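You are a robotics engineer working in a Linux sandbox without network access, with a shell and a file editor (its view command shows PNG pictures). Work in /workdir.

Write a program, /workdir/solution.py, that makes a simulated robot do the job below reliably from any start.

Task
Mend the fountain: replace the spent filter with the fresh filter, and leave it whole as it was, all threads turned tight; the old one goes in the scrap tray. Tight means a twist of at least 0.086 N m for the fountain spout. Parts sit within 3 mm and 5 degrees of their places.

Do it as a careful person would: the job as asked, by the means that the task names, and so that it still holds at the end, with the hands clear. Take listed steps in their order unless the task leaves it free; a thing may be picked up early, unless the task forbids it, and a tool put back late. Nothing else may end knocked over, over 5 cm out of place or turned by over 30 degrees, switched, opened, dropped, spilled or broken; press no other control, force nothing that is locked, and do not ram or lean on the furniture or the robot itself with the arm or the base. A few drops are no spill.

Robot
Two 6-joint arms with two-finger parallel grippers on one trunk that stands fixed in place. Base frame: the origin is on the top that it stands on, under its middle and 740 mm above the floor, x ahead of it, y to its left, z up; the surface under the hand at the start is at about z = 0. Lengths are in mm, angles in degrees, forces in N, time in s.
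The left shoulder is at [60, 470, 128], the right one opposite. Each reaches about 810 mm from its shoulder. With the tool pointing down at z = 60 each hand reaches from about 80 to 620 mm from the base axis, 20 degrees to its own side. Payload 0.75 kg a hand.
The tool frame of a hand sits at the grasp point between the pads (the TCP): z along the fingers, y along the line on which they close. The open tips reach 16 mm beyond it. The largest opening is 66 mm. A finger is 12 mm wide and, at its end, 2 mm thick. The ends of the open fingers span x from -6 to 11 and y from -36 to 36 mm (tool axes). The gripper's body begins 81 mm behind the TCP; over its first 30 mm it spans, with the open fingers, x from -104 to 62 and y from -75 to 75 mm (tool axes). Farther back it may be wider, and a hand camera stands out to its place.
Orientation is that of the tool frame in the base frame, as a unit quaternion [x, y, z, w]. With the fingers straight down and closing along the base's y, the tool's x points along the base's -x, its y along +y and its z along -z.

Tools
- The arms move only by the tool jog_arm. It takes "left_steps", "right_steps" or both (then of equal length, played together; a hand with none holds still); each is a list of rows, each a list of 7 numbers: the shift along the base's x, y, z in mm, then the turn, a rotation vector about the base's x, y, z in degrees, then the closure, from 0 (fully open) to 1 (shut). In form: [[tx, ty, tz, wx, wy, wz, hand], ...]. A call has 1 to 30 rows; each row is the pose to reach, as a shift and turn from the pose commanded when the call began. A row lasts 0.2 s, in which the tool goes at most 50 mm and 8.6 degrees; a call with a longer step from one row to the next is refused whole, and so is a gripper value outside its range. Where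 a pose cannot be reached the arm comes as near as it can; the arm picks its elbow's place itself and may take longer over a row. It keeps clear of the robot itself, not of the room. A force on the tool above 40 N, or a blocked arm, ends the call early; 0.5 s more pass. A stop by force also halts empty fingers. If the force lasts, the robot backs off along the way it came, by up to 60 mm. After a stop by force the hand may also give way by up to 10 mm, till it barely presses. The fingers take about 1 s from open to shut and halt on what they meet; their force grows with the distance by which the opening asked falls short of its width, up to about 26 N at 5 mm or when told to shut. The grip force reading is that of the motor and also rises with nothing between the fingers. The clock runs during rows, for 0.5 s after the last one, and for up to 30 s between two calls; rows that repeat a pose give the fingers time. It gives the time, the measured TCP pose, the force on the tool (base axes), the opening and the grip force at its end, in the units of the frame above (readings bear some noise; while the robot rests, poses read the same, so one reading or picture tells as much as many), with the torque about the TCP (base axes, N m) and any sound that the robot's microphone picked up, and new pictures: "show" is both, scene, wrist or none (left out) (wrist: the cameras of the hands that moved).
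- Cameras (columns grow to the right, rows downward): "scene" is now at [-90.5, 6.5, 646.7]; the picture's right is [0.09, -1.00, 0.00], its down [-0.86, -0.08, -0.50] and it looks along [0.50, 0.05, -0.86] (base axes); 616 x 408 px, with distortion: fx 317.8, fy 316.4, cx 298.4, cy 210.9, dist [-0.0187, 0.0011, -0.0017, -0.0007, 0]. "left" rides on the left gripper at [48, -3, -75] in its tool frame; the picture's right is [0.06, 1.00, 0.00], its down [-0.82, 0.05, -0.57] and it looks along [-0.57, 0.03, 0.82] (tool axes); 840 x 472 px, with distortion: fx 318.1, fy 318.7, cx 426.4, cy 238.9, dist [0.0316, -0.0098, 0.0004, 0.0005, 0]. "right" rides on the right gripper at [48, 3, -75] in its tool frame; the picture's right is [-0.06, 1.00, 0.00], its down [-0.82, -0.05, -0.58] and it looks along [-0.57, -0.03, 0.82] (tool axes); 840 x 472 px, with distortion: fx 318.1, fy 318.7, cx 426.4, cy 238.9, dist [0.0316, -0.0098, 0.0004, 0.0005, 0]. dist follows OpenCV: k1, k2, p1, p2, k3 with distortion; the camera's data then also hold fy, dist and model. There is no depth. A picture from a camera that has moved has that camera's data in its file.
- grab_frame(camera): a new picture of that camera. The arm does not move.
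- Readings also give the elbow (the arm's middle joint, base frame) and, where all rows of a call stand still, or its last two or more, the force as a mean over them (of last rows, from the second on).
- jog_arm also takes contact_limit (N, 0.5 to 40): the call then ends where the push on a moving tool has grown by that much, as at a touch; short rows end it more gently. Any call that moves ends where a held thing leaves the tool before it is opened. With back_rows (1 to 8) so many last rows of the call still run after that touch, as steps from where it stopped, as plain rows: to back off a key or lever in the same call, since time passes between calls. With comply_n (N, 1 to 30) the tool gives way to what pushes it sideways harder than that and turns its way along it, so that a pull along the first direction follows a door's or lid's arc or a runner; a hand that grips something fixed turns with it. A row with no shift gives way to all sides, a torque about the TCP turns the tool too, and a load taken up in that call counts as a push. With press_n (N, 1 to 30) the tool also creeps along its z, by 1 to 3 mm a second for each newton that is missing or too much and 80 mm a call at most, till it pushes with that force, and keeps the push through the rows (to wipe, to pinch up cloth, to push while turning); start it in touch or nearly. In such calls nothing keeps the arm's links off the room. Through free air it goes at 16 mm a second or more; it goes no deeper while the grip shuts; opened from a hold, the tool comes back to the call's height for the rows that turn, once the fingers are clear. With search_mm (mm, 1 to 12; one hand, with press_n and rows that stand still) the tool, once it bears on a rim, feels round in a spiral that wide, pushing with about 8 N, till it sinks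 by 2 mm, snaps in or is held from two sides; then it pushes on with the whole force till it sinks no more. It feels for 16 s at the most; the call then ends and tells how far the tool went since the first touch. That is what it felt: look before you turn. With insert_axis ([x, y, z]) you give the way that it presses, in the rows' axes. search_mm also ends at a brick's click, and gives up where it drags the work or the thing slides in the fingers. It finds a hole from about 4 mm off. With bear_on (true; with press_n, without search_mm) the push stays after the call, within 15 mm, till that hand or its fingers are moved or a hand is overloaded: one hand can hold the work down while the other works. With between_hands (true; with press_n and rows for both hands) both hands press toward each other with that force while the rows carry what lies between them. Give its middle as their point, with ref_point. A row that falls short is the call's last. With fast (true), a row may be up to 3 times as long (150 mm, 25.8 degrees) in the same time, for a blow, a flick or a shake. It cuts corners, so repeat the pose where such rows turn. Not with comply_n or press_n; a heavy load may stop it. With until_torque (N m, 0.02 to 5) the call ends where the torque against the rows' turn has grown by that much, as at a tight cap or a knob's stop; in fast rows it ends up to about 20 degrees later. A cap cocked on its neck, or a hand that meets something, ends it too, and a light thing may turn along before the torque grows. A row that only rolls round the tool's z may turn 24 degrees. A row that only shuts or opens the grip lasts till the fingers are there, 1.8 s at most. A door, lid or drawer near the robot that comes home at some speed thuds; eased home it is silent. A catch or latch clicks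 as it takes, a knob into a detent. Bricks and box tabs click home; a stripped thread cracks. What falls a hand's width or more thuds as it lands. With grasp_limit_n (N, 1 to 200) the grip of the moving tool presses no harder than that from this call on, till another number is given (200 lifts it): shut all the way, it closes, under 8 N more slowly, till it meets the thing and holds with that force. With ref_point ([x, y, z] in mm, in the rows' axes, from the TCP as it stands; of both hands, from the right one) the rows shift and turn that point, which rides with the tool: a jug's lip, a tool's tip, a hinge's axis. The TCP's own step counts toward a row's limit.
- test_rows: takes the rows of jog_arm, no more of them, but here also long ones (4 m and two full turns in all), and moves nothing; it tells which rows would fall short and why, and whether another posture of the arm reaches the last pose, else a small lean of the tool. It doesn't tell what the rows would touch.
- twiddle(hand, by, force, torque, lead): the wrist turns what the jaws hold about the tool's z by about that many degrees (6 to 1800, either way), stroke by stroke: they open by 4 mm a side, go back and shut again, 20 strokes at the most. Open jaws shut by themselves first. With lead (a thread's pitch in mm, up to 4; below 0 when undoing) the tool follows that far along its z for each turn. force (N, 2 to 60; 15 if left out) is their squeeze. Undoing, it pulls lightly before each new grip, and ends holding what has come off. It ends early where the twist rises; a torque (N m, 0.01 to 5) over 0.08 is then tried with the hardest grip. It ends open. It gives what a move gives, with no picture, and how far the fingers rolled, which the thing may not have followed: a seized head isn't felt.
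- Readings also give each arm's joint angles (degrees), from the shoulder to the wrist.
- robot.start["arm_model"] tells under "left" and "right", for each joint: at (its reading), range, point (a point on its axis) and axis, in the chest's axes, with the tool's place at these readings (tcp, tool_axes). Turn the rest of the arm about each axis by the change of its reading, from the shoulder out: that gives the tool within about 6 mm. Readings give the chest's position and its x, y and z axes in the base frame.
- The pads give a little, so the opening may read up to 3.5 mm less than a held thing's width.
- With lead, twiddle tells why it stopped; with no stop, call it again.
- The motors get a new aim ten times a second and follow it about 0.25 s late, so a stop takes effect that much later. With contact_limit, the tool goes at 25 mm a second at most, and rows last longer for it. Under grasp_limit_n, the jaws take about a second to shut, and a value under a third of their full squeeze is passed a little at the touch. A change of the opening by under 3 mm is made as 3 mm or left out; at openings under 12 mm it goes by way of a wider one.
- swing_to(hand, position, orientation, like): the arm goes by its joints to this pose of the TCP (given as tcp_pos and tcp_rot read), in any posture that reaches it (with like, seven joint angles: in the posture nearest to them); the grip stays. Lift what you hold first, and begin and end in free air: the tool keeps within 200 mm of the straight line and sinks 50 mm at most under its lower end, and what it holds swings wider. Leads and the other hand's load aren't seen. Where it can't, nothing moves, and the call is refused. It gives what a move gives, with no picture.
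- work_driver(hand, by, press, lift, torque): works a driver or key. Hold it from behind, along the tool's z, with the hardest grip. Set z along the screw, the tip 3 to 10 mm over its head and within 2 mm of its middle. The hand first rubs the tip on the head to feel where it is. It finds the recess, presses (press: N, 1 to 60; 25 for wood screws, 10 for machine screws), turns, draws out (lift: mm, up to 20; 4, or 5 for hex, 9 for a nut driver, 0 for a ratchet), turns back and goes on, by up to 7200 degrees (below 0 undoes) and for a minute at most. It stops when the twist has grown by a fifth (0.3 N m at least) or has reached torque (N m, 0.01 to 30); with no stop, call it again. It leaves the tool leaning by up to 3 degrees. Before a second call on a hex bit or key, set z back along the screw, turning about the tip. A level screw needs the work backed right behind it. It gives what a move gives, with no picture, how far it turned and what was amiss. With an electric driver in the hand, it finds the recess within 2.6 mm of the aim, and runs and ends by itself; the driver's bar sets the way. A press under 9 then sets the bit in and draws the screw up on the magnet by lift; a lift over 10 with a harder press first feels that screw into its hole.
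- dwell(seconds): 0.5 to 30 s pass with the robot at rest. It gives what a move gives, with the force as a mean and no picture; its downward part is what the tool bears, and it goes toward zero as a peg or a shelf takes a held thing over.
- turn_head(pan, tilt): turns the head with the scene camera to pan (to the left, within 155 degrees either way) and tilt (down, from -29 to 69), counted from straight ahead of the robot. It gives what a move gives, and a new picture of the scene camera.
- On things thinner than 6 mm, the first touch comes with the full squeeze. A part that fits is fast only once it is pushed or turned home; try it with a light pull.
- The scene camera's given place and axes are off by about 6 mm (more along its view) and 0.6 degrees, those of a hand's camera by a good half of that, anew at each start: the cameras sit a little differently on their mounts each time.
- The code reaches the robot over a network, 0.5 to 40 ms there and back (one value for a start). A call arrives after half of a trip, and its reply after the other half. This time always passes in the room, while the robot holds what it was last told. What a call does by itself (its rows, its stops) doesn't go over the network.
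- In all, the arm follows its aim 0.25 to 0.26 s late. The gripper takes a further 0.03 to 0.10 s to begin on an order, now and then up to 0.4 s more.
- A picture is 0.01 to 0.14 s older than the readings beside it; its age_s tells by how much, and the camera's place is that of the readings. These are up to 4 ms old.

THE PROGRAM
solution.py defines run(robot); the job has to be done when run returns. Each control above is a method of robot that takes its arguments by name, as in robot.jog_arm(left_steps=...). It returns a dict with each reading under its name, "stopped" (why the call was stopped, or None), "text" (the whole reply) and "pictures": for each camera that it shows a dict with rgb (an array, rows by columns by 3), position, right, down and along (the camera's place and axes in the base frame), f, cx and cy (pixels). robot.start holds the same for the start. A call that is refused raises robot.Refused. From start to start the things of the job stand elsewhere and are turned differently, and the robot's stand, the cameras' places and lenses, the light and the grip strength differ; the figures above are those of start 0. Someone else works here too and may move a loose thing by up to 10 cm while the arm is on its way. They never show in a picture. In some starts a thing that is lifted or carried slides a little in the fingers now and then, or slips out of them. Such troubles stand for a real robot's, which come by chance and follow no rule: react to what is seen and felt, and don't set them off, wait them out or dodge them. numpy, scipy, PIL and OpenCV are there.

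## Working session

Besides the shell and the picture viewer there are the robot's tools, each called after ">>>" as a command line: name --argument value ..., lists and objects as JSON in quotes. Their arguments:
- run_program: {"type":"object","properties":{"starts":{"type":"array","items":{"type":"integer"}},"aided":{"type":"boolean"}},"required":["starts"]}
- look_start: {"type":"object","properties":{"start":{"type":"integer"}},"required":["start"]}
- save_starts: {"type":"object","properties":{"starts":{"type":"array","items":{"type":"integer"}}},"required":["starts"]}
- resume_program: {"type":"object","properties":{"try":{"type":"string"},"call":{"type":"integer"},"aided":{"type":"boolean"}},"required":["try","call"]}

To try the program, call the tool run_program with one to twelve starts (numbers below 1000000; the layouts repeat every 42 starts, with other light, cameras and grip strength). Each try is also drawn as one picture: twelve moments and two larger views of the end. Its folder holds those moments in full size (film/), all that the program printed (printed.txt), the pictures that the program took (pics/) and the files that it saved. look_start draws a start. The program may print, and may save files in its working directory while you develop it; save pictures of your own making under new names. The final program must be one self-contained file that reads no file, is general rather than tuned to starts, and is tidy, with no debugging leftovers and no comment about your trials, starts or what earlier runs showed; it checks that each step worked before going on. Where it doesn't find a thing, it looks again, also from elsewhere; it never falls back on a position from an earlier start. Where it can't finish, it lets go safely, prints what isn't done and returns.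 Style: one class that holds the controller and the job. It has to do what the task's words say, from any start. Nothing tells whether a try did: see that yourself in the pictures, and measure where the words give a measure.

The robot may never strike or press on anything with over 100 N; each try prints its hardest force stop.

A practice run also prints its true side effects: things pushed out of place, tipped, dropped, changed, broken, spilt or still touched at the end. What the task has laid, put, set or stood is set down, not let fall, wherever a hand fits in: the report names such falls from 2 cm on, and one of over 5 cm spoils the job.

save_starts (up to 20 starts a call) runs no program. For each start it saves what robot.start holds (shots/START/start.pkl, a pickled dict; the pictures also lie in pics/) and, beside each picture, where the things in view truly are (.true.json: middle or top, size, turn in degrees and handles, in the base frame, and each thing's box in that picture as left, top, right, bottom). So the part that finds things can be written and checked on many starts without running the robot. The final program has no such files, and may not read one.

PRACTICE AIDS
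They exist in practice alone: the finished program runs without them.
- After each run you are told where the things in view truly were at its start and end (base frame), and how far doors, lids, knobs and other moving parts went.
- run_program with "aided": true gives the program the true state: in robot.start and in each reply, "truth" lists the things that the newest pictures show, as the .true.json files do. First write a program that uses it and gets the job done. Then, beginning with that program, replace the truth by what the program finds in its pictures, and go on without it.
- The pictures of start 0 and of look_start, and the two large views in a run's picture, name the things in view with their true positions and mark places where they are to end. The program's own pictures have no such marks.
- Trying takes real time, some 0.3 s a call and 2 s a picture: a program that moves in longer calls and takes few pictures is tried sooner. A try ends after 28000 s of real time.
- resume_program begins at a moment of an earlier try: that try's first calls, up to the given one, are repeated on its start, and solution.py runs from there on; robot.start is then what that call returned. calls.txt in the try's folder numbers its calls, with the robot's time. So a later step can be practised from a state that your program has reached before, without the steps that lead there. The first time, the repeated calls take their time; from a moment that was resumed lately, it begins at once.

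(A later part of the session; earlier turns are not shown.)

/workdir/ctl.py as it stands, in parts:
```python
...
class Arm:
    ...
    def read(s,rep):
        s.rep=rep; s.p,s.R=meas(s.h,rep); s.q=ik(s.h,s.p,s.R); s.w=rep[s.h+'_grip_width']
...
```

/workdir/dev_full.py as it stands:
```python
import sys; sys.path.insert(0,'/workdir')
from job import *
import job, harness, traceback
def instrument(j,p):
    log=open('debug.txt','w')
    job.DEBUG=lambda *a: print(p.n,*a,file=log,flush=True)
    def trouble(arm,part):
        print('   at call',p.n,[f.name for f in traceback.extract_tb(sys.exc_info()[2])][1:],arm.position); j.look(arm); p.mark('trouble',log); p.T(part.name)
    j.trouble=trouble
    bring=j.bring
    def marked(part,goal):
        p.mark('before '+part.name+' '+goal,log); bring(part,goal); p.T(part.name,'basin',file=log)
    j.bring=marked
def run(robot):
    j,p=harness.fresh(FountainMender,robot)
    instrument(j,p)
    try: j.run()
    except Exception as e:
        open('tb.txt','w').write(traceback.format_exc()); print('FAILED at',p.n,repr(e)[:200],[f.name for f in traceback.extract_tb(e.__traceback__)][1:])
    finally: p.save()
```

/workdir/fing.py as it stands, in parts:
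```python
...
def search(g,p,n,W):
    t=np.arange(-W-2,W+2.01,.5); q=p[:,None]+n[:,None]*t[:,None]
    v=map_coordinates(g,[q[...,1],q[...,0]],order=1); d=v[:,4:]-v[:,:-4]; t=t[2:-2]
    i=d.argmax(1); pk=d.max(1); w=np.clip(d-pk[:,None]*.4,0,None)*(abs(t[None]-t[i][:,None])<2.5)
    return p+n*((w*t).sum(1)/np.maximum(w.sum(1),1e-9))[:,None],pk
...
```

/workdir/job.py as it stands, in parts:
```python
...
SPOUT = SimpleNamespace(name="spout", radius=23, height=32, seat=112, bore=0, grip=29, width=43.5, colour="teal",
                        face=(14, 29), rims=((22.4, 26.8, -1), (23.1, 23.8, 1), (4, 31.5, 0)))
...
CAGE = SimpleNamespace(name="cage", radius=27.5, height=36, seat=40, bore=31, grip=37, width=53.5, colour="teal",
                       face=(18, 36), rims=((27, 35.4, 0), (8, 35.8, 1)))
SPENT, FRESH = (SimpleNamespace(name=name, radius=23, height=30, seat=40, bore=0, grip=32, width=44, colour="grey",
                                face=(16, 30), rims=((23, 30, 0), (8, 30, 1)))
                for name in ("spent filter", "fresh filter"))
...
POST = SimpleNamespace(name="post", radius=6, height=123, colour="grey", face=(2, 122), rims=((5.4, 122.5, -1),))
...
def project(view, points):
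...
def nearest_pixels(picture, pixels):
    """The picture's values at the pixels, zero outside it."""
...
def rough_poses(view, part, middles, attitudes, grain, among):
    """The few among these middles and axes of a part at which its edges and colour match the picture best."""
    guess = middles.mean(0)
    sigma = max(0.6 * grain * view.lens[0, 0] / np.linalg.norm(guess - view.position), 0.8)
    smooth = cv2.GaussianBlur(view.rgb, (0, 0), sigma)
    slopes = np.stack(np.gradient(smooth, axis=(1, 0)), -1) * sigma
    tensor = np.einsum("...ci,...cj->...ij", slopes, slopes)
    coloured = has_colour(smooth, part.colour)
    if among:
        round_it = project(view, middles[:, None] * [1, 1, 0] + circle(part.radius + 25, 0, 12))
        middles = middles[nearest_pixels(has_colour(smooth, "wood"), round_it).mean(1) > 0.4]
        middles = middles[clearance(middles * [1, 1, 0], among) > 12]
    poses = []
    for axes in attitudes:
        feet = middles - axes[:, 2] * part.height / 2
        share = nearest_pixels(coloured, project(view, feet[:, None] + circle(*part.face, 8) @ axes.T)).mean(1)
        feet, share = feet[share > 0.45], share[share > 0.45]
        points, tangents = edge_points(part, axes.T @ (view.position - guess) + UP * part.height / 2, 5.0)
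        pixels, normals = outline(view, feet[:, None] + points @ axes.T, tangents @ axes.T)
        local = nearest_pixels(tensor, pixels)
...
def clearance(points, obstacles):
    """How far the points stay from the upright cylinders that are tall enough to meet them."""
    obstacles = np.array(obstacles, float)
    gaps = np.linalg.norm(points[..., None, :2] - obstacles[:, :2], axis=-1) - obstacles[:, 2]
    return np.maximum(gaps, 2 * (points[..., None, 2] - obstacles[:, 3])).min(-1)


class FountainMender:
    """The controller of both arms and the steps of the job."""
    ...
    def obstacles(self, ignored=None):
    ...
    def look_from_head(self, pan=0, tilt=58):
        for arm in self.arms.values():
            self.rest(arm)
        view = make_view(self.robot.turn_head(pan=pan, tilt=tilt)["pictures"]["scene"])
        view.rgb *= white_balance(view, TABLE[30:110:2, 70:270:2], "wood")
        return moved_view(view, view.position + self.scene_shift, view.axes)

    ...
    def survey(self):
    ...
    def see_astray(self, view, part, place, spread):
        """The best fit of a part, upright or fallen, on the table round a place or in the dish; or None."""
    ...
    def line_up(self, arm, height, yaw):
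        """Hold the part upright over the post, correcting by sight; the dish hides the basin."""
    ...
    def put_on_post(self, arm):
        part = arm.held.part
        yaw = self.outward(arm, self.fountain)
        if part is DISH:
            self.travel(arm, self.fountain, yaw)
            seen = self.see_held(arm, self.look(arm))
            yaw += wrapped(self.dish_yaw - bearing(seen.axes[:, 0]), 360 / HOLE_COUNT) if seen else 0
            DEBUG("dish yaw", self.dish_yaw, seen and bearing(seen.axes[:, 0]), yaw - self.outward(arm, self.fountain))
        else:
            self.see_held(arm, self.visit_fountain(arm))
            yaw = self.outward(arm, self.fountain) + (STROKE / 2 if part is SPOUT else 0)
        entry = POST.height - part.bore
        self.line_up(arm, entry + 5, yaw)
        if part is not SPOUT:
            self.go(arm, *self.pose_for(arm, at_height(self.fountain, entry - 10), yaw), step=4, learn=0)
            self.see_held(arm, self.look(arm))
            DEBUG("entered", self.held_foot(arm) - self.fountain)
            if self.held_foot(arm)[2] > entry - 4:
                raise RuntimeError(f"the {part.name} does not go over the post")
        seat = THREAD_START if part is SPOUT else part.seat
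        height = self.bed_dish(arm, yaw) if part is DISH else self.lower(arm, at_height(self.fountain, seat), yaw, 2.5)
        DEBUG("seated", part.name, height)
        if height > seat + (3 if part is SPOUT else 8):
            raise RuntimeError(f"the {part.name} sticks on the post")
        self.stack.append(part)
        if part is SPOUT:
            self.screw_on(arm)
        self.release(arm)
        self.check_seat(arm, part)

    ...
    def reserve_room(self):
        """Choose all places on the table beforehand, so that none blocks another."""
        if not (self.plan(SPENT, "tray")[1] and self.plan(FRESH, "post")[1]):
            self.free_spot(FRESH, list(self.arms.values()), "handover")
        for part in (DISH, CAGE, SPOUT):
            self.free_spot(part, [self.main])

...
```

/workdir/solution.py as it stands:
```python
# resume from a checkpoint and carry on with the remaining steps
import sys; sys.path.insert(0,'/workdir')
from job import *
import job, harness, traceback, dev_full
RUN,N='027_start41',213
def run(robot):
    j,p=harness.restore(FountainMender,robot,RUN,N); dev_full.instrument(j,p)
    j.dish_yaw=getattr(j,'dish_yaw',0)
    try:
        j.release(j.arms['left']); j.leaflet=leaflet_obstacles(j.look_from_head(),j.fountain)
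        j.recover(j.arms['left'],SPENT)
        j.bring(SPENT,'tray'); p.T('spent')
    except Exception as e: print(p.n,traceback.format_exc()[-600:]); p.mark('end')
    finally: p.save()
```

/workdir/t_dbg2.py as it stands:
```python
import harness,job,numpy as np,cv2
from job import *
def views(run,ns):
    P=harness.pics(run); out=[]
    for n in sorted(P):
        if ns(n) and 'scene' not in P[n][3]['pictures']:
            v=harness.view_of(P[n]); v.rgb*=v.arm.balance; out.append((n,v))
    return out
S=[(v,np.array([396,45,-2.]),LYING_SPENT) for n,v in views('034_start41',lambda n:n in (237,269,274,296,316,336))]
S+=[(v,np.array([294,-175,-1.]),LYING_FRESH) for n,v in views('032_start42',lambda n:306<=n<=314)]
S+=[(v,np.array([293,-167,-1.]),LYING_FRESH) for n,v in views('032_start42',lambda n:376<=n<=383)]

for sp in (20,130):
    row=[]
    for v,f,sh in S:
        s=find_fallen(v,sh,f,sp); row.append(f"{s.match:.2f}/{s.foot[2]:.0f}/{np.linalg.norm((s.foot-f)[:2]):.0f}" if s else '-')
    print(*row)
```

>>> resume_program --try "027_start41" --call 213 --aided true

```text
start 41: the program ran to its end; ended at 546 s after 115 calls; force stops 0; side effects: none; picture: runs/035_start41/film.png
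truly, at the start (base frame, mm): fountain basin middle [193.0, -68.0, 61.0], turned -71.0 degrees; fresh filter middle [304.0, -286.0, 15.0], turned 132.0 degrees; drinking dish middle [193.0, -68.0, 97.0], turned -71.0 degrees; fountain spout middle [193.0, -68.0, 128.0], turned -71.0 degrees; scrap top [141.0, 283.0, 4.0], turned -73.0 degrees; leaflet middle [527.0, -112.0, 133.0], turned -89.0 degrees; scrap tray middle [141.0, 283.0, 18.0], turned -73.0 degrees
truly, at the end (base frame, mm): fountain basin middle [193.0, -68.0, 61.0], turned -71.0 degrees; fresh filter middle [304.0, -286.0, 15.0], turned 132.0 degrees; filter cage middle [252.0, -380.0, 18.0], turned -120.0 degrees; drinking dish middle [30.0, -230.0, 16.0], turned -46.0 degrees; fountain spout middle [210.0, -262.0, 16.0], turned -91.0 degrees; spent filter middle [139.0, 289.0, 19.0], turned -31.0 degrees; scrap top [140.0, 284.0, 4.0], turned -73.0 degrees; scrap tray middle [140.0, 284.0, 18.0], turned -73.0 degrees; leaflet middle [527.0, -112.0, 133.0], turned -89.0 degrees
     T spent filter [139.0, 289.0, 19.0] yaw -31.0 tilt 0 [4.0, 34.0]
```

```bash
cd /workdir && cat t_spots.py | head -50; timeout 560 python t_spots.py 2>&1 | tail -48 | cut -c1-200
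```

```text
from rect import *
import pickle,time,lay
class R:
    def __init__(s,n): s.start=pickle.load(open(f'shots/{n}/start.pkl','rb'))
    def turn_head(s,**k): return s.start
ims=[]
for n in range(42):
    j=FountainMender(R(n)); j.resync=lambda a:0; j.rest=lambda a:0
    try:
        j.survey(); t=time.time(); j.reserve_room()
    except RuntimeError as e: print(n,e); continue
    m=table_map(j.look_from_head(),0).clip(0,255)
    for k,(p,r) in j.spots.items(): cv2.circle(m,(int((p[1]+680)/4),int((p[0]+60)/4)),int(r/4),(255,255,0) if k=='handover' else (0,255,0),1)
    p=j.places[FRESH.name]; cv2.circle(m,(int((p[1]+680)/4),int((p[0]+60)/4)),9,(255,0,255),1)
    m=m[::-1,::-1].astype(np.uint8)[30:,30:-30].copy(); cv2.putText(m,f'{n} {j.main.name[0]}',(3,15),0,0.5,(255,255,0),1); ims.append(m)
save(ims,7)
```

```bash
cd /workdir && grep -n "def save" -A8 rect.py; cp dev_full.py solution.py; rm -f runs/02[3-5]_*/log.pkl; ls -la tmp/*.png | tail -5
```

```text
13:def save(ims,cols,f='tmp/m.png'):
14-    h=max(i.shape[0] for i in ims);w=max(i.shape[1] for i in ims); rows=(len(ims)+cols-1)//cols
15-    G=np.zeros((rows*h,cols*w,3),np.uint8)
16-    for k,i in enumerate(ims): G[k//cols*h:k//cols*h+i.shape[0],k%cols*w:k%cols*w+i.shape[1]]=i
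17-    cv2.imwrite(f,G[...,::-1])
18-def plot(series,xl,yl,title='',w=480,h=360,line=False):
19-    im=np.full((h,w,3),255,np.uint8); X=lambda x:int((x-xl[0])/(xl[1]-xl[0])*w); Y=lambda y:int(h-(y-yl[0])/(yl[1]-yl[0])*h)
20-    for x in np.linspace(*xl,7): cv2.line(im,(X(x),0),(X(x),h),(220,220,220)); cv2.putText(im,f'{x:.3g}',(X(x)+2,h-4),0,0.4,(0,0,0))
21-    for y in np.linspace(*yl,7): cv2.line(im,(0,Y(y)),(w,Y(y)),(220,220,220)); cv2.putText(im,f'{y:.3g}',(2,Y(y)-2),0,0.4,(0,0,0))
-rw-r--r-- 1 agent agent 4116568 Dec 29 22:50 tmp/scenes0.png
-rw-r--r-- 1 agent agent 4106600 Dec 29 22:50 tmp/scenes1.png
-rw-r--r-- 1 agent agent 4122123 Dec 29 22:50 tmp/scenes2.png
-rw-r--r-- 1 agent agent 3313814 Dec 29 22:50 tmp/scenes3.png
-rw-r--r-- 1 agent agent 2863235 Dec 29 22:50 tmp/w.png
```

>>> run_program --starts '[43,46,49,50,51,52,53,54,55,56,57,58]' --aided true

```text
start 43: the program did not end by itself; ended at 1156 s after 765 calls; force stops 0; side effects: none; picture: runs/036_start43/film.png
truly, at the start (base frame, mm): fountain basin middle [167.0, -4.0, 61.0], turned -86.0 degrees; fresh filter middle [300.0, -168.0, 15.0], turned -25.0 degrees; drinking dish middle [167.0, -4.0, 97.0], turned -86.0 degrees; fountain spout middle [167.0, -4.0, 128.0], turned -86.0 degrees; scrap top [160.0, 259.0, 4.0], turned -123.0 degrees; leaflet middle [489.0, -140.0, 133.0], turned -90.0 degrees; scrap tray middle [160.0, 259.0, 18.0], turned -123.0 degrees
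truly, at the end (base frame, mm): fountain basin middle [142.0, 37.0, 61.0], turned -89.0 degrees; fresh filter middle [143.0, 36.0, 55.0], turned 15.0 degrees; filter cage middle [141.0, 99.0, 41.0], turned -117.0 degrees; drinking dish middle [145.0, -238.0, 16.0], turned -94.0 degrees; fountain spout middle [264.0, -439.0, 16.0], turned -159.0 degrees; spent filter middle [162.0, 260.0, 19.0], turned -45.0 degrees; scrap top [161.0, 262.0, 4.0], turned -122.0 degrees; scrap tray middle [161.0, 262.0, 18.0], turned -122.0 degrees; leaflet middle [489.0, -140.0, 133.0], turned -90.0 degrees
Starting again with the cage: the cage does not line up with the post.
   at call 332 ['put_on_post', 'line_up'] [171.9   -4.13 133.99]
     T filter cage [169.0, -4.0, 114.0] yaw -88.0 tilt 0 [96.0, 133.0]
Starting again with the cage: the cage does not line up with the post.
   at call 422 ['put_on_post', 'line_up'] [153.45  37.89 133.64]
     T filter cage [150.0, 39.0, 115.0] yaw -90.0 tilt 0 [97.0, 133.0]
Starting again with the cage: the cage does not line up with the post.
   at call 518 ['put_on_post', 'line_up'] [139.45  64.52 135.57]
     T filter cage [136.0, 64.0, 116.0] yaw -86.0 tilt 1 [97.0, 135.0]
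Starting again with the cage: it is no longer where it was.
   at call 542 ['take_from_table', 'pick', 'close_in'] [ 319.72 -328.37   67.47]
     T filter cage [311.0, -381.0, 18.0] yaw -140.0 tilt 0 [0.0, 36.0]
Starting again with the cage: the cage does not line up with the post.
   at call 647 ['put_on_post', 'line_up'] [111.62  80.66 137.38]
     T filter cage [107.0, 91.0, 115.0] yaw 114.0 tilt 9 [93.0, 138.0]
Starting again with the cage: the cage does not sit on its seat.
   at call 735 ['put_on_post', 'check_seat'] [208.14 151.25 175.07]
     T filter cage [141.0, 99.0, 41.0] yaw -117.0 tilt 124 [3.0, 79.0]

start 46: the program ran to its end; ended at 617 s after 437 calls; force stops 0; side effects: none; picture: runs/036_start46/film.png
truly, at the start (base frame, mm): fountain basin middle [226.0, 42.0, 61.0], turned -79.0 degrees; fresh filter middle [341.0, -174.0, 15.0], turned 174.0 degrees; drinking dish middle [226.0, 42.0, 97.0], turned -79.0 degrees; fountain spout middle [226.0, 42.0, 128.0], turned -79.0 degrees; scrap top [257.0, 280.0, 4.0], turned -80.0 degrees; scrap tray middle [257.0, 280.0, 18.0], turned -80.0 degrees; leaflet middle [510.0, -123.0, 133.0], turned -84.0 degrees
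truly, at the end (base frame, mm): fountain basin middle [223.0, 45.0, 61.0], turned -82.0 degrees; drinking dish middle [222.0, 45.0, 97.0], turned -83.0 degrees; fountain spout middle [223.0, 45.0, 128.0], turned 32.0 degrees; spent filter middle [258.0, 278.0, 19.0], turned -4.0 degrees; scrap top [257.0, 280.0, 4.0], turned -80.0 degrees; scrap tray middle [257.0, 280.0, 18.0], turned -80.0 degrees; leaflet middle [510.0, -123.0, 133.0], turned -84.0 degrees
The fountain is whole again with the fresh filter; the spent one is in the tray.

start 49: the program did not end by itself; ended at 10 s after 6 calls; force stops 0; side effects: none; picture: runs/036_start49/film.png
truly, at the start (base frame, mm): fountain basin middle [209.0, -44.0, 61.0], turned -61.0 degrees; fresh filter middle [259.0, -228.0, 15.0], turned -52.0 degrees; drinking dish middle [209.0, -44.0, 97.0], turned -61.0 degrees; fountain spout middle [209.0, -44.0, 128.0], turned -61.0 degrees; scrap top [249.0, 292.0, 4.0], turned -82.0 degrees; leaflet middle [508.0, -52.0, 133.0], turned -95.0 degrees; scrap tray middle [249.0, 292.0, 18.0], turned -82.0 degrees
truly, at the end (base frame, mm): fountain basin middle [209.0, -44.0, 61.0], turned -61.0 degrees; fresh filter middle [259.0, -228.0, 15.0], turned -52.0 degrees; drinking dish middle [209.0, -44.0, 97.0], turned -61.0 degrees; fountain spout middle [209.0, -44.0, 128.0], turned -61.0 degrees; scrap top [249.0, 292.0, 4.0], turned -82.0 degrees; scrap tray middle [249.0, 292.0, 18.0], turned -82.0 degrees

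start 50: the program did not end by itself; ended at 10 s after 6 calls; force stops 0; side effects: none; picture: runs/036_start50/film.png
truly, at the start (base frame, mm): fountain basin middle [218.0, -19.0, 61.0], turned -44.0 degrees; fresh filter middle [204.0, -282.0, 15.0], turned 168.0 degrees; drinking dish middle [218.0, -19.0, 97.0], turned -44.0 degrees; fountain spout middle [218.0, -19.0, 128.0], turned -44.0 degrees; scrap top [297.0, 250.0, 4.0], turned -61.0 degrees; leaflet middle [520.0, -18.0, 133.0], turned -89.0 degrees; scrap tray middle [297.0, 250.0, 18.0], turned -61.0 degrees
truly, at the end (base frame, mm): fountain basin middle [218.0, -19.0, 61.0], turned -44.0 degrees; fresh filter middle [204.0, -282.0, 15.0], turned 168.0 degrees; drinking dish middle [218.0, -19.0, 97.0], turned -44.0 degrees; fountain spout middle [218.0, -19.0, 128.0], turned -44.0 degrees; scrap top [297.0, 250.0, 4.0], turned -61.0 degrees; scrap tray middle [297.0, 250.0, 18.0], turned -61.0 degrees

start 51: the program did not end by itself; ended at 10 s after 6 calls; force stops 0; side effects: none; picture: runs/036_start51/film.png
truly, at the start (base frame, mm): fountain basin middle [265.0, 23.0, 61.0], turned -44.0 degrees; fresh filter middle [313.0, -262.0, 15.0], turned 160.0 degrees; drinking dish middle [265.0, 23.0, 97.0], turned -44.0 degrees; fountain spout middle [265.0, 23.0, 128.0], turned -44.0 degrees; scrap top [354.0, 273.0, 4.0], turned -110.0 degrees; scrap tray middle [354.0, 273.0, 18.0], turned -110.0 degrees; leaflet middle [556.0, 6.0, 133.0], turned -89.0 degrees
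truly, at the end (base frame, mm): fountain basin middle [265.0, 23.0, 61.0], turned -44.0 degrees; fresh filter middle [313.0, -262.0, 15.0], turned 160.0 degrees; drinking dish middle [265.0, 23.0, 97.0], turned -44.0 degrees; fountain spout middle [265.0, 23.0, 128.0], turned -44.0 degrees; scrap top [354.0, 273.0, 4.0], turned -110.0 degrees; scrap tray middle [354.0, 273.0, 18.0], turned -110.0 degrees

start 52: the program ran to its end; ended at 1319 s after 874 calls; force stops 0; side effects: none; picture: runs/036_start52/film.png
truly, at the start (base frame, mm): fountain basin middle [301.0, 5.0, 61.0], turned -135.0 degrees; fresh filter middle [321.0, -225.0, 15.0], turned -123.0 degrees; drinking dish middle [301.0, 5.0, 97.0], turned -135.0 degrees; fountain spout middle [301.0, 5.0, 128.0], turned -135.0 degrees; scrap top [201.0, 269.0, 4.0], turned -101.0 degrees; scrap tray middle [201.0, 269.0, 18.0], turned -101.0 degrees; leaflet middle [594.0, 5.0, 133.0], turned -88.0 degrees
truly, at the end (base frame, mm): fountain basin middle [334.0, 80.0, 61.0], turned -142.0 degrees; fresh filter middle [333.0, 80.0, 55.0], turned -108.0 degrees; filter cage middle [28.0, 242.0, 18.0], turned -115.0 degrees; drinking dish middle [427.0, 363.0, 16.0], turned -95.0 degrees; fountain spout middle [374.0, 257.0, 16.0], turned -121.0 degrees; spent filter middle [200.0, 271.0, 19.0], turned -83.0 degrees; scrap top [200.0, 269.0, 4.0], turned -101.0 degrees; scrap tray middle [200.0, 269.0, 18.0], turned -101.0 degrees
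Starting again with the cage: the cage does not line up with the post.
   at call 358 ['put_on_post', 'line_up'] [307.75   1.69 133.94]
     T filter cage [302.0, 7.0, 115.0] yaw -142.0 tilt 0 [97.0, 133.0]
Starting again with the cage: the cage sticks on the post.
   at call 458 ['put_on_post'] [286.2   39.14  88.93]
     T filter cage [277.0, 32.0, 86.0] yaw -15.0 tilt 6 [64.0, 108.0]
Starting again with the cage: the cage sticks on the post.
   at call 571 ['put_on_post'] [275.64  59.49 103.22]
     T filter cage [271.0, 62.0, 88.0] yaw -142.0 tilt 1 [69.0, 106.0]
Starting again with the cage: the cage does not line up with the post.
   at call 666 ['put_on_post', 'line_up'] [321.24 116.12 134.49]
     T filter cage [316.0, 121.0, 115.0] yaw -146.0 tilt 1 [97.0, 133.0]
Starting again with the cage: the cage sticks on the post.
   at call 758 ['put_on_post'] [348.96 138.76  88.02]
     T filter cage [339.0, 148.0, 86.0] yaw -129.0 tilt 5 [65.0, 108.0]
Starting again with the cage: the cage sticks on the post.
   at call 853 ['put_on_post'] [345.55 106.23  89.04]
     T filter cage [336.0, 116.0, 86.0] yaw -132.0 tilt 7 [63.0, 108.0]
Stopped: the cage does not get to the post. Not done: cage to the post, dish to the post, spout to the post

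start 53: the program did not end by itself; ended at 7 s after 6 calls; force stops 0; side effects: none; picture: runs/036_start53/film.png
truly, at the start (base frame, mm): fountain basin middle [278.0, 149.0, 61.0], turned -90.0 degrees; fresh filter middle [191.0, -130.0, 15.0], turned 86.0 degrees; drinking dish middle [278.0, 149.0, 97.0], turned -90.0 degrees; fountain spout middle [278.0, 149.0, 128.0], turned -90.0 degrees; scrap top [287.0, 395.0, 4.0], turned -78.0 degrees; scrap tray middle [287.0, 395.0, 18.0], turned -78.0 degrees; leaflet middle [553.0, 35.0, 133.0], turned -91.0 degrees
truly, at the end (base frame, mm): fountain basin middle [278.0, 149.0, 61.0], turned -90.0 degrees; fresh filter middle [191.0, -130.0, 15.0], turned 86.0 degrees; drinking dish middle [278.0, 149.0, 97.0], turned -90.0 degrees; fountain spout middle [278.0, 149.0, 128.0], turned -90.0 degrees; scrap top [287.0, 395.0, 4.0], turned -78.0 degrees; scrap tray middle [287.0, 395.0, 18.0], turned -78.0 degrees

start 54: the program did not end by itself; ended at 10 s after 6 calls; force stops 0; side effects: none; picture: runs/036_start54/film.png
truly, at the start (base frame, mm): fountain basin middle [300.0, 18.0, 61.0], turned -57.0 degrees; fresh filter middle [310.0, -247.0, 15.0], turned -18.0 degrees; drinking dish middle [300.0, 18.0, 97.0], turned -57.0 degrees; fountain spout middle [300.0, 18.0, 128.0], turned -57.0 degrees; scrap top [334.0, 325.0, 4.0], turned -69.0 degrees; leaflet middle [560.0, -25.0, 133.0], turned -91.0 degrees; scrap tray middle [334.0, 325.0, 18.0], turned -69.0 degrees
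truly, at the end (base frame, mm): fountain basin middle [300.0, 18.0, 61.0], turned -57.0 degrees; fresh filter middle [310.0, -247.0, 15.0], turned -18.0 degrees; drinking dish middle [300.0, 18.0, 97.0], turned -57.0 degrees; fountain spout middle [300.0, 18.0, 128.0], turned -57.0 degrees; scrap top [334.0, 325.0, 4.0], turned -69.0 degrees; scrap tray middle [334.0, 325.0, 18.0], turned -69.0 degrees

start 55: the program did not end by itself; ended at 10 s after 6 calls; force stops 0; side effects: none; picture: runs/036_start55/film.png
truly, at the start (base frame, mm): fountain basin middle [317.0, 21.0, 61.0], turned -49.0 degrees; fresh filter middle [82.0, -78.0, 15.0], turned -156.0 degrees; drinking dish middle [317.0, 21.0, 97.0], turned -49.0 degrees; fountain spout middle [317.0, 21.0, 128.0], turned -49.0 degrees; scrap top [329.0, 315.0, 4.0], turned -102.0 degrees; scrap tray middle [329.0, 315.0, 18.0], turned -102.0 degrees; leaflet middle [584.0, -10.0, 133.0], turned -87.0 degrees
truly, at the end (base frame, mm): fountain basin middle [317.0, 21.0, 61.0], turned -49.0 degrees; fresh filter middle [82.0, -78.0, 15.0], turned -156.0 degrees; drinking dish middle [317.0, 21.0, 97.0], turned -49.0 degrees; fountain spout middle [317.0, 21.0, 128.0], turned -49.0 degrees; scrap top [329.0, 315.0, 4.0], turned -102.0 degrees; scrap tray middle [329.0, 315.0, 18.0], turned -102.0 degrees

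start 56: the program ran to its end; ended at 996 s after 660 calls; force stops 0; side effects: none; picture: runs/036_start56/film.png
truly, at the start (base frame, mm): fountain basin middle [334.0, 14.0, 61.0], turned -89.0 degrees; fresh filter middle [208.0, -299.0, 15.0], turned 111.0 degrees; drinking dish middle [334.0, 14.0, 97.0], turned -89.0 degrees; fountain spout middle [334.0, 14.0, 128.0], turned -89.0 degrees; scrap top [217.0, 267.0, 4.0], turned -102.0 degrees; leaflet middle [560.0, 42.0, 133.0], turned -88.0 degrees; scrap tray middle [217.0, 267.0, 18.0], turned -102.0 degrees
truly, at the end (base frame, mm): fountain basin middle [244.0, -107.0, 61.0], turned -67.0 degrees; filter cage middle [245.0, -107.0, 58.0], turned 25.0 degrees; drinking dish middle [416.0, 373.0, 16.0], turned -57.0 degrees; fountain spout middle [59.0, 230.0, 16.0], turned -126.0 degrees; spent filter middle [218.0, 269.0, 19.0], turned -46.0 degrees; scrap top [217.0, 267.0, 4.0], turned -102.0 degrees; scrap tray middle [217.0, 267.0, 18.0], turned -102.0 degrees
Starting again with the cage: the cage does not line up with the post.
   at call 348 ['put_on_post', 'line_up'] [271.74 -75.92 137.36]
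     T filter cage [263.0, -80.0, 114.0] yaw -92.0 tilt 1 [96.0, 132.0]
Starting again with the cage: it is no longer where it was.
   at call 372 ['take_from_table', 'pick', 'close_in'] [373.18 197.5   65.93]
     T filter cage [339.0, 109.0, 18.0] yaw -90.0 tilt 0 [0.0, 36.0]
Starting again with the dish: there is no room for the dish.
   at call 450 ['park', 'free_spot'] [424.47 391.49 173.16]
     T drinking dish [423.0, 381.0, 156.0] yaw -46.0 tilt 1 [138.0, 173.0]
Starting again with the dish: there is no room for the dish.
   at call 478 ['park', 'free_spot'] [416.13 384.33 173.82]
     T drinking dish [415.0, 374.0, 157.0] yaw -48.0 tilt 1 [140.0, 174.0]
Starting again with the dish: there is no room for the dish.
   at call 510 ['park', 'free_spot'] [413.86 384.34 172.77]
     T drinking dish [412.0, 374.0, 154.0] yaw -50.0 tilt 1 [137.0, 172.0]
Starting again with the dish: there is no room for the dish.
   at call 538 ['park', 'free_spot'] [413.75 385.66 173.9 ]
     T drinking dish [412.0, 375.0, 157.0] yaw -51.0 tilt 1 [140.0, 174.0]
Starting again with the dish: there is no room for the dish.
   at call 568 ['park', 'free_spot'] [412.68 385.28 172.41]
     T drinking dish [412.0, 375.0, 156.0] yaw -52.0 tilt 1 [138.0, 174.0]
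Starting again with the dish: there is no room for the dish.
   at call 596 ['park', 'free_spot'] [414.07 387.03 172.1 ]
     T drinking dish [412.0, 377.0, 154.0] yaw -53.0 tilt 1 [137.0, 171.0]
   !! 625 jog_arm ['stopped in row 5 (left hand): the held thing left the tool; the commanded pose is now the measured one']
Starting again with the dish: the dish is not in the fingers.
   at call 625 ['take_from_table', 'pick', 'rise', 'go', 'check_grip'] [415.14 382.65 139.11]
     T drinking dish [413.0, 373.0, 16.0] yaw -55.0 tilt 0 [0.0, 31.0]
Starting again with the dish: there is no room for the dish.
   at call 644 ['park', 'free_spot'] [409.7  383.49 172.76]
     T drinking dish [408.0, 373.0, 156.0] yaw -56.0 tilt 1 [139.0, 173.0]
Stopped: the dish does not get to the post. Not done: dish to the post, spout to the post

start 57: the program did not end by itself; ended at 9 s after 6 calls; force stops 0; side effects: none; picture: runs/036_start57/film.png
truly, at the start (base frame, mm): fountain basin middle [270.0, 94.0, 61.0], turned -130.0 degrees; fresh filter middle [376.0, -104.0, 15.0], turned 31.0 degrees; drinking dish middle [270.0, 94.0, 97.0], turned -130.0 degrees; fountain spout middle [270.0, 94.0, 128.0], turned -130.0 degrees; scrap top [267.0, 382.0, 4.0], turned -80.0 degrees; scrap tray middle [267.0, 382.0, 18.0], turned -80.0 degrees; leaflet middle [590.0, 104.0, 133.0], turned -83.0 degrees
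truly, at the end (base frame, mm): fountain basin middle [270.0, 94.0, 61.0], turned -130.0 degrees; fresh filter middle [376.0, -104.0, 15.0], turned 31.0 degrees; drinking dish middle [270.0, 94.0, 97.0], turned -130.0 degrees; fountain spout middle [270.0, 94.0, 128.0], turned -130.0 degrees; scrap top [267.0, 382.0, 4.0], turned -80.0 degrees; scrap tray middle [267.0, 382.0, 18.0], turned -80.0 degrees

start 58: the program did not end by itself; ended at 10 s after 6 calls; force stops 0; side effects: none; picture: runs/036_start58/film.png
truly, at the start (base frame, mm): fountain basin middle [266.0, -57.0, 61.0], turned -123.0 degrees; fresh filter middle [81.0, -246.0, 15.0], turned 55.0 degrees; drinking dish middle [266.0, -57.0, 97.0], turned -123.0 degrees; fountain spout middle [266.0, -57.0, 128.0], turned -123.0 degrees; scrap top [229.0, 262.0, 4.0], turned -105.0 degrees; leaflet middle [544.0, -49.0, 133.0], turned -96.0 degrees; scrap tray middle [229.0, 262.0, 18.0], turned -105.0 degrees
truly, at the end (base frame, mm): fountain basin middle [266.0, -57.0, 61.0], turned -123.0 degrees; fresh filter middle [81.0, -246.0, 15.0], turned 55.0 degrees; drinking dish middle [266.0, -57.0, 97.0], turned -123.0 degrees; fountain spout middle [266.0, -57.0, 128.0], turned -123.0 degrees; scrap top [229.0, 262.0, 4.0], turned -105.0 degrees; scrap tray middle [229.0, 262.0, 18.0], turned -105.0 degrees
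```

```bash
cd /workdir && ls runs/036_start49 runs/036_start43 | head -40; for s in 49 50 53 43; do echo "--- $s"; tail -5 runs/036_start$s/printed.txt | cut -c1-200; tail -3 runs/036_start$s/calls.txt | cut -c1-200; done; cat runs/036_start49/tb.txt 2>/dev/null | tail; free -m; df -h /workdir /tmp | cat; ps aux --sort=-rss | head -5 | cut -c1-200
```

```text
runs/036_start43:
calls.txt
ck_132.pkl
ck_160.pkl
ck_188.pkl
ck_221.pkl
ck_257.pkl
ck_333.pkl
ck_423.pkl
ck_45.pkl
ck_519.pkl
ck_543.pkl
ck_648.pkl
ck_736.pkl
debug.txt
film
film.png
pics
printed.txt
solution.py

runs/036_start49:
calls.txt
debug.txt
film
film.png
pics
printed.txt
solution.py
--- 49
4 7.0 s jog_arm
5 8.1 s turn_head
6 9.6 s turn_head
--- 50
4 7.3 s jog_arm
5 8.4 s turn_head
6 9.9 s turn_head
--- 53
4 4.7 s jog_arm
5 6.0 s turn_head
6 7.5 s turn_head
--- 43
   at call 647 ['put_on_post', 'line_up'] [111.62  80.66 137.38]
     T filter cage [107.0, 91.0, 115.0] yaw 114.0 tilt 9 [93.0, 138.0]
Starting again with the cage: the cage does not sit on its seat.
   at call 735 ['put_on_post', 'check_seat'] [208.14 151.25 175.07]
     T filter cage [141.0, 99.0, 41.0] yaw -117.0 tilt 124 [3.0, 79.0]
763 1148.8 s grab_frame
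764 1155.1 s jog_arm
765 1156.1 s turn_head
               total        used        free      shared  buff/cache   available
Mem:            3984         321        3716          13         142        3663
Swap:              0           0           0
Filesystem      Size  Used Avail Use% Mounted on
/dev/vda        252G  8.6G   73G  11% /
/dev/vda        252G  8.6G   73G  11% /
USER       PID %CPU %MEM    VSZ   RSS TTY      STAT START   TIME COMMAND
root         1  0.5  0.3  65512 13396 ?        S<Ll Dec29   2:17 /process_api --firecracker-init --addr 0.0.0.0:2024 --max-ws-buffer-size 32768 --block-local-connections --log-vsock-port 5002 --contro
agent     7088  0.0  0.1   7112  4208 ?        R    04:45   0:00 ps aux --sort=-rss
agent     7090  0.0  0.0   7696  3312 ?        S    04:45   0:00 cut -c1-200
```

```bash
cd /workdir && for s in 43 52 56 46; do echo "--- $s"; awk '/before cage post/{f=1} f' runs/036_start$s/debug.txt | head -16 | cut -c1-170; done
```

```text
--- 43
== checkpoint 257 before cage post
259 loose cage (array([ 315.44, -333.54,    4.63]), array([-0., -0.,  1.]), np.float64(0.7596899224806202))
259 take cage [ 315.44 -333.54    4.63] 28.11269502100613 22.684261701687042 None 0.0 None
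288 over post cage [ 0.37 -5.34 97.81] [ 7.04  0.53 36.77] [-8.24 -1.08]
299 over post cage [ 2.46 -0.83 96.03] [ 7.26  0.51 36.77] [-8.6  -1.05]
310 over post cage [ 2.31 -1.38 98.67] [ 8.07  0.56 36.61] [-10.24  -1.17]
321 over post cage [ 2.36 -0.73 96.62] [ 8.75  0.63 36.44] [-11.63  -1.31]
332 over post cage [ 1.53 -1.3  96.54] [ 9.    0.66 36.37] [-12.18  -1.33]
== checkpoint 333 trouble
333 None
341 set down cage 3.3422499216917956
351 loose cage (array([ 317.46, -330.21,    4.19]), array([-0.  , -0.01,  1.  ]), np.float64(0.7984496124031008))
351 take cage [ 317.46 -330.21    4.19] 28.500409317136977 20.856697999784174 None 0.0 None
378 over post cage [ 26.6  -21.86  95.55] [ 2.28  0.22 36.98] [-1.22 -0.34]
389 over post cage [17.48 -2.64 97.01] [ 2.25  0.24 36.94] [-1.29 -0.41]
400 over post cage [17.32 -2.66 97.44] [ 2.27  0.19 36.92] [-1.44 -0.33]
--- 52
== checkpoint 280 before cage post
286 loose cage (array([ 43.8 , 238.67,   1.24]), array([-0., -0.,  1.]), np.float64(0.8062015503875969))
286 take cage [ 43.8  238.67   1.24] -94.00601266051693 36.471195268007946 None 0.0 None
314 over post cage [ 8.55 11.69 98.17] [ 8.8   0.16 35.74] [-7.76  0.2 ]
325 over post cage [ 4.03  3.45 96.8 ] [ 8.93  0.21 35.78] [-8.02  0.07]
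336 over post cage [ 2.38  1.68 98.96] [ 9.07  0.17 35.73] [-8.24  0.11]
347 over post cage [ 1.61  1.62 98.15] [ 9.09  0.2  35.75] [-8.29  0.07]
358 over post cage [ 1.13  1.01 97.26] [ 9.21  0.2  35.72] [-8.5   0.08]
== checkpoint 359 trouble
359 None
368 set down cage -0.16959218067342618
378 loose cage (array([ 34.4 , 236.67,   1.1 ]), array([ 0., -0.,  1.]), np.float64(0.7829457364341085))
378 take cage [ 34.4  236.67   1.1 ] -96.26065653432796 43.787721749821685 None 0.0 None
396 set down cage 0.8061617727826942
407 loose cage (array([116.01, -87.07,   0.2 ]), array([ 0., -0.,  1.]), np.float64(0.813953488372093))
407 take cage [116.01 -87.07   0.2 ] -68.321082872348 19.23890917172112 None 0.0 None
--- 56
== checkpoint 273 before cage post
276 loose cage (array([380.68, 208.87,  -0.08]), array([ 0., -0.,  1.]), np.float64(0.813953488372093))
276 take cage [380.68 208.87  -0.08] -54.1561458946989 29.105537314051986 None 0.0 None
304 over post cage [19.63 28.86 96.59] [ 2.43  0.19 37.58] [-2.81 -0.  ]
315 over post cage [21.72 27.01 95.91] [ 2.51  0.22 37.62] [-3.02 -0.07]
326 over post cage [20.3  28.37 95.66] [ 3.06  0.21 37.51] [-3.98 -0.1 ]
337 over post cage [21.46 27.77 95.45] [ 3.47  0.28 37.53] [-4.84 -0.26]
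348 over post cage [ 1.66  1.17 99.67] [ 3.84  0.26 37.49] [-5.58 -0.24]
== checkpoint 349 trouble
349 None
358 set down cage -0.6490608124507702
368 loose cage (array([371.74, 200.53,  -0.19]), array([ 0., -0.,  1.]), np.float64(0.8217054263565892))
368 take cage [371.74 200.53  -0.19] -55.84032992522644 48.181607611516114 None 0.0 None
== checkpoint 373 trouble
373 None
381 loose cage (array([341.88, 118.85,  -0.06]), array([ 0., -0.,  1.]), np.float64(0.7557251908396947))
--- 46
== checkpoint 252 before cage post
255 loose cage (array([427.75, 190.05,   1.83]), array([0., 0., 1.]), np.float64(0.813953488372093))
255 take cage [427.75 190.05   1.83] -22.279936422721526 27.903137763448164 None 0.0 None
272 over post cage [ 0.05 -0.39 96.59] [ 3.13  0.01 35.34] [-0.13  0.17]
274 entered [-0.49  0.7  83.04]
277 seated cage 40.09028976759917
282 seat cage (array([ 0.07, -1.2 , 40.07]), array([-0.08,  0.13,  0.  ]))
     T fountain basin [226.0, 42.0, 61.0] yaw -79.0 tilt 0 [0.0, 123.0]
     T filter cage [226.0, 40.0, 58.0] yaw -79.0 tilt 0 [40.0, 76.0]
== checkpoint 282 before dish post
284 loose dish (array([ 69.14, 222.5 ,  -0.6 ]), array([-0., -0.,  1.]), 1)
284 take dish [ 69.14 222.5   -0.6 ] -87.88537955644738 57.788881034634755 None 0.0 None
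296 dish yaw -3.7511181042778414 -64.57622356485001 0.8251054605721606
301 over post dish [  0.19   0.38 119.93] [ 3.29  0.18 34.32] [ 0.13 -0.17]
303 entered [  0.13   0.55 103.93]
309 over post dish [ 0.33  0.24 92.15] [ 3.29  0.18 34.32] [ 0.13 -0.17]
```

```bash
cd /workdir; cat > t_mem.py <<'EOF'
import pickle,time,resource,sys
from job import *
class R:
    def __init__(s,n): s.start=pickle.load(open(f'shots/{n}/start.pkl','rb'))
    def turn_head(s,**k): return s.start
mem=lambda: resource.getrusage(resource.RUSAGE_SELF).ru_maxrss//1024
for n in (7,8,11):
    j=FountainMender(R(n)); j.resync=lambda a:0; j.rest=lambda a:0
    t=time.time(); m0=mem(); j.survey(); print(n,'survey',m0,mem(),'MB',round(time.time()-t,1),'s',len(j.obstacles()),j.places)
    t=time.time(); j.reserve_room(); print('   room',mem(),round(time.time()-t,1))
    for part in (FRESH,SPOUT):
        t=time.time(); s=j.see_astray(j.look_from_head(),part,np.array([250.,0,0]),450); print('   astray',part.name,mem(),round(time.time()-t,1),s and (s.foot.round(),s.axes[:,2].round(1),s.match))
EOF
python t_mem.py; awk '/before cage post/{f=1} f' runs/028_start40/debug.txt | head -8 | cut -c1-170; cat /sys/fs/cgroup/memory.max 2>/dev/null; dmesg 2>/dev/null | tail -3
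```

```text
7 survey 105 2332 MB 3.4 s 497 {'fresh filter': array([ 260.09493235, -218.63724703,    0.        ])}
   room 2332 0.1
   astray fresh filter 2682 6.7 (array([ 260., -219.,    0.]), array([-0.,  0.,  1.]), np.float64(0.8870967741935484))
   astray spout 2757 8.5 (array([227., -43.,  89.]), array([-0., -0.,  1.]), np.float64(0.9850746268656716))
8 survey 2757 2757 MB 2.3 s 533 {'fresh filter': array([ 207.19918672, -277.37678338,    0.        ])}
   room 2757 0.1
   astray fresh filter 2757 6.9 (array([ 207., -277.,    1.]), array([-0.,  0.,  1.]), np.float64(0.8790322580645161))
   astray spout 2773 8.2 (array([238., -15.,  89.]), array([-0., -0.,  1.]), np.float64(0.9776119402985075))
11 survey 2773 3228 MB 3.1 s 671 {'fresh filter': array([ 188.85173614, -126.83575038,    0.        ])}
   room 3228 0.1
   astray fresh filter 3643 7.6 (array([ 189., -127.,    1.]), array([-0.,  0.,  1.]), np.float64(0.9032258064516129))
   astray spout 3739 10.7 (array([296., 158.,  89.]), array([-0., -0.,  1.]), np.float64(0.9703703703703703))
== checkpoint 237 before cage post
240 take cage [ 90.46 135.31   0.  ] -84.79900429237522 41.519070983875565
259 over post cage [  0.08   0.27 128.78] [ 4.81  0.17 37.88] [-0.48 -0.07]
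261 entered [  1.3   -2.26 112.18]
263 LOST cage [233.12  -9.54  85.96] 47.2
== checkpoint 264 trouble
264 None
299 over post cage [  0.2   -0.26 127.2 ] [ 3.64  0.08 37.6 ] [-0.32  0.13]
```

```bash
cd /workdir && python - <<'EOF'
import glob,re,numpy as np
rows=[]
for f in sorted(glob.glob('runs/02[4-8]_*/debug.txt')+glob.glob('runs/036_*/debug.txt')):
    L=open(f).read().splitlines()
    for a,b in zip(L,L[1:]):
        if ' entered ' in b and 'over post' in a:
            part=a.split()[3]; A=np.array(re.search(r'\[(.*?)\]',a).group(1).split(),float); B=np.array(re.search(r'\[(.*?)\]',b).group(1).split(),float)
            rows.append((part,f.split('/')[1],A,B))
for part in ('fresh','cage','dish'):
    d=np.array([np.linalg.norm(r[3][:2]) for r in rows if r[0]==part]); z=np.array([r[3][2] for r in rows if r[0]==part]); z0=np.array([r[2][2] for r in rows if r[0]==part])
    print(part,len(d),np.percentile(d,[50,75,90,100]).round(2),'z',np.percentile(z,[0,50,100]).round(1),'z0',np.percentile(z0,[0,50,100]).round(1))
for r in rows:
    if np.linalg.norm(r[3][:2])>1.7: print(*r)
EOF
grep -h "does not go over\|sticks\|line up" runs/02[4-8]_*/printed.txt | sort | uniq -c
```

```text
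fresh 45 [0.75 1.12 1.3  1.51] z [106.2 112.3 115.4] z0 [124.8 127.9 132. ]
cage 48 [0.85 1.57 1.71 2.96] z [ 81.5 112.5 117.3] z0 [ 96.5 127.8 130.4]
dish 47 [0.72 1.1  1.64 2.17] z [100.8 105.5 109.2] z0 [114.7 119.6 120.7]
cage 024_start6 [ 3.0000e-01 -8.0000e-02  1.2831e+02] [  1.09   2.07 116.63]
cage 025_start14 [-1.4000e-01 -1.1000e-01  1.2844e+02] [ -1.29   1.14 106.9 ]
cage 025_start19 [ -0.44   0.31 126.99] [ -0.8   -2.56 112.52]
dish 025_start21 [ -0.23   0.18 119.23] [  0.42   1.91 105.19]
dish 025_start24 [  0.23  -0.26 119.15] [  1.51   1.49 105.43]
dish 027_start30 [ -0.19   0.47 119.44] [  1.38  -1.68 107.6 ]
dish 027_start39 [  0.27  -0.14 119.27] [-5.0000e-02 -1.7900e+00  1.0918e+02]
cage 028_start40 [8.0000e-02 2.7000e-01 1.2878e+02] [  1.3   -2.26 112.18]
dish 028_start40 [2.7000e-01 7.0000e-02 1.2006e+02] [ -0.27   2.1  103.48]
cage 028_start9 [  0.46   0.49 126.59] [-3.0000e-02  1.7000e+00  1.1209e+02]
cage 036_start52 [ 0.32  0.31 97.34] [ 2.91 -0.55 86.  ]
```

```bash
cd /workdir && python - <<'EOF'
s=open('job.py').read()
s=s.replace('''    obstacles = np.array(obstacles, float)
    gaps = np.linalg.norm(points[..., None, :2] - obstacles[:, :2], axis=-1) - obstacles[:, 2]
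    return np.maximum(gaps, 2 * (points[..., None, 2] - obstacles[:, 3])).min(-1)
''','''    least = np.inf
    for block in np.array_split(np.array(obstacles, float), 1 + len(obstacles) // 32):
        gaps = np.linalg.norm(points[..., None, :2] - block[:, :2], axis=-1) - block[:, 2]
        least = np.minimum(least, np.maximum(gaps, 2 * (points[..., None, 2] - block[:, 3])).min(-1))
    return least
''')
s=s.replace('''    if among:
        round_it =''','''    if among:
        near_colour = cv2.dilate(coloured.astype(np.uint8), np.ones((int(10 * sigma), int(10 * sigma)), np.uint8))
        middles = middles[nearest_pixels(near_colour, project(view, middles)) > 0]
        round_it =''')
s=s.replace('''        self.line_up(arm, entry + 5, yaw)
''','''        for height in (POST.height + 5, entry + 10) if part is CAGE else (entry + 5,):
            self.line_up(arm, height, yaw)
''')
open('job.py','w').write(s)
EOF
python t_mem.py; python t_dbg2.py; timeout 400 python t_spots.py
```

```text
7 survey 106 196 MB 0.8 s 497 {'fresh filter': array([ 260.09493235, -218.63724703,    0.        ])}
   room 196 0.1
   astray fresh filter 269 3.9 (array([ 260., -219.,    0.]), array([-0.,  0.,  1.]), np.float64(0.8870967741935484))
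   astray spout 269 1.7 (array([227., -43.,  89.]), array([-0., -0.,  1.]), np.float64(0.9850746268656716))
8 survey 269 269 MB 0.8 s 533 {'fresh filter': array([ 207.19918672, -277.37678338,    0.        ])}
   room 269 0.1
   astray fresh filter 269 3.7 (array([ 207., -277.,    1.]), array([-0.,  0.,  1.]), np.float64(0.8790322580645161))
   astray spout 269 1.7 (array([238., -15.,  89.]), array([-0., -0.,  1.]), np.float64(0.9776119402985075))
11 survey 269 269 MB 0.8 s 671 {'fresh filter': array([ 188.85173614, -126.83575038,    0.        ])}
   room 269 0.2
   astray fresh filter 269 3.7 (array([ 189., -127.,    1.]), array([-0.,  0.,  1.]), np.float64(0.9032258064516129))
   astray spout 269 1.8 (array([296., 158.,  89.]), array([-0., -0.,  1.]), np.float64(0.9703703703703703))
0.82/1/1 0.69/-2/4 0.57/-8/3 0.55/-8/3 0.56/-7/3 0.69/0/2 0.85/0/2 0.81/-1/2 0.81/-1/2 0.82/-1/4 0.82/-1/0 0.71/-0/0
0.82/1/1 0.69/-2/4 - - - 0.69/0/2 0.85/0/2 0.81/-1/2 0.81/-1/2 0.82/-1/4 0.82/-1/0 0.71/-0/0
```

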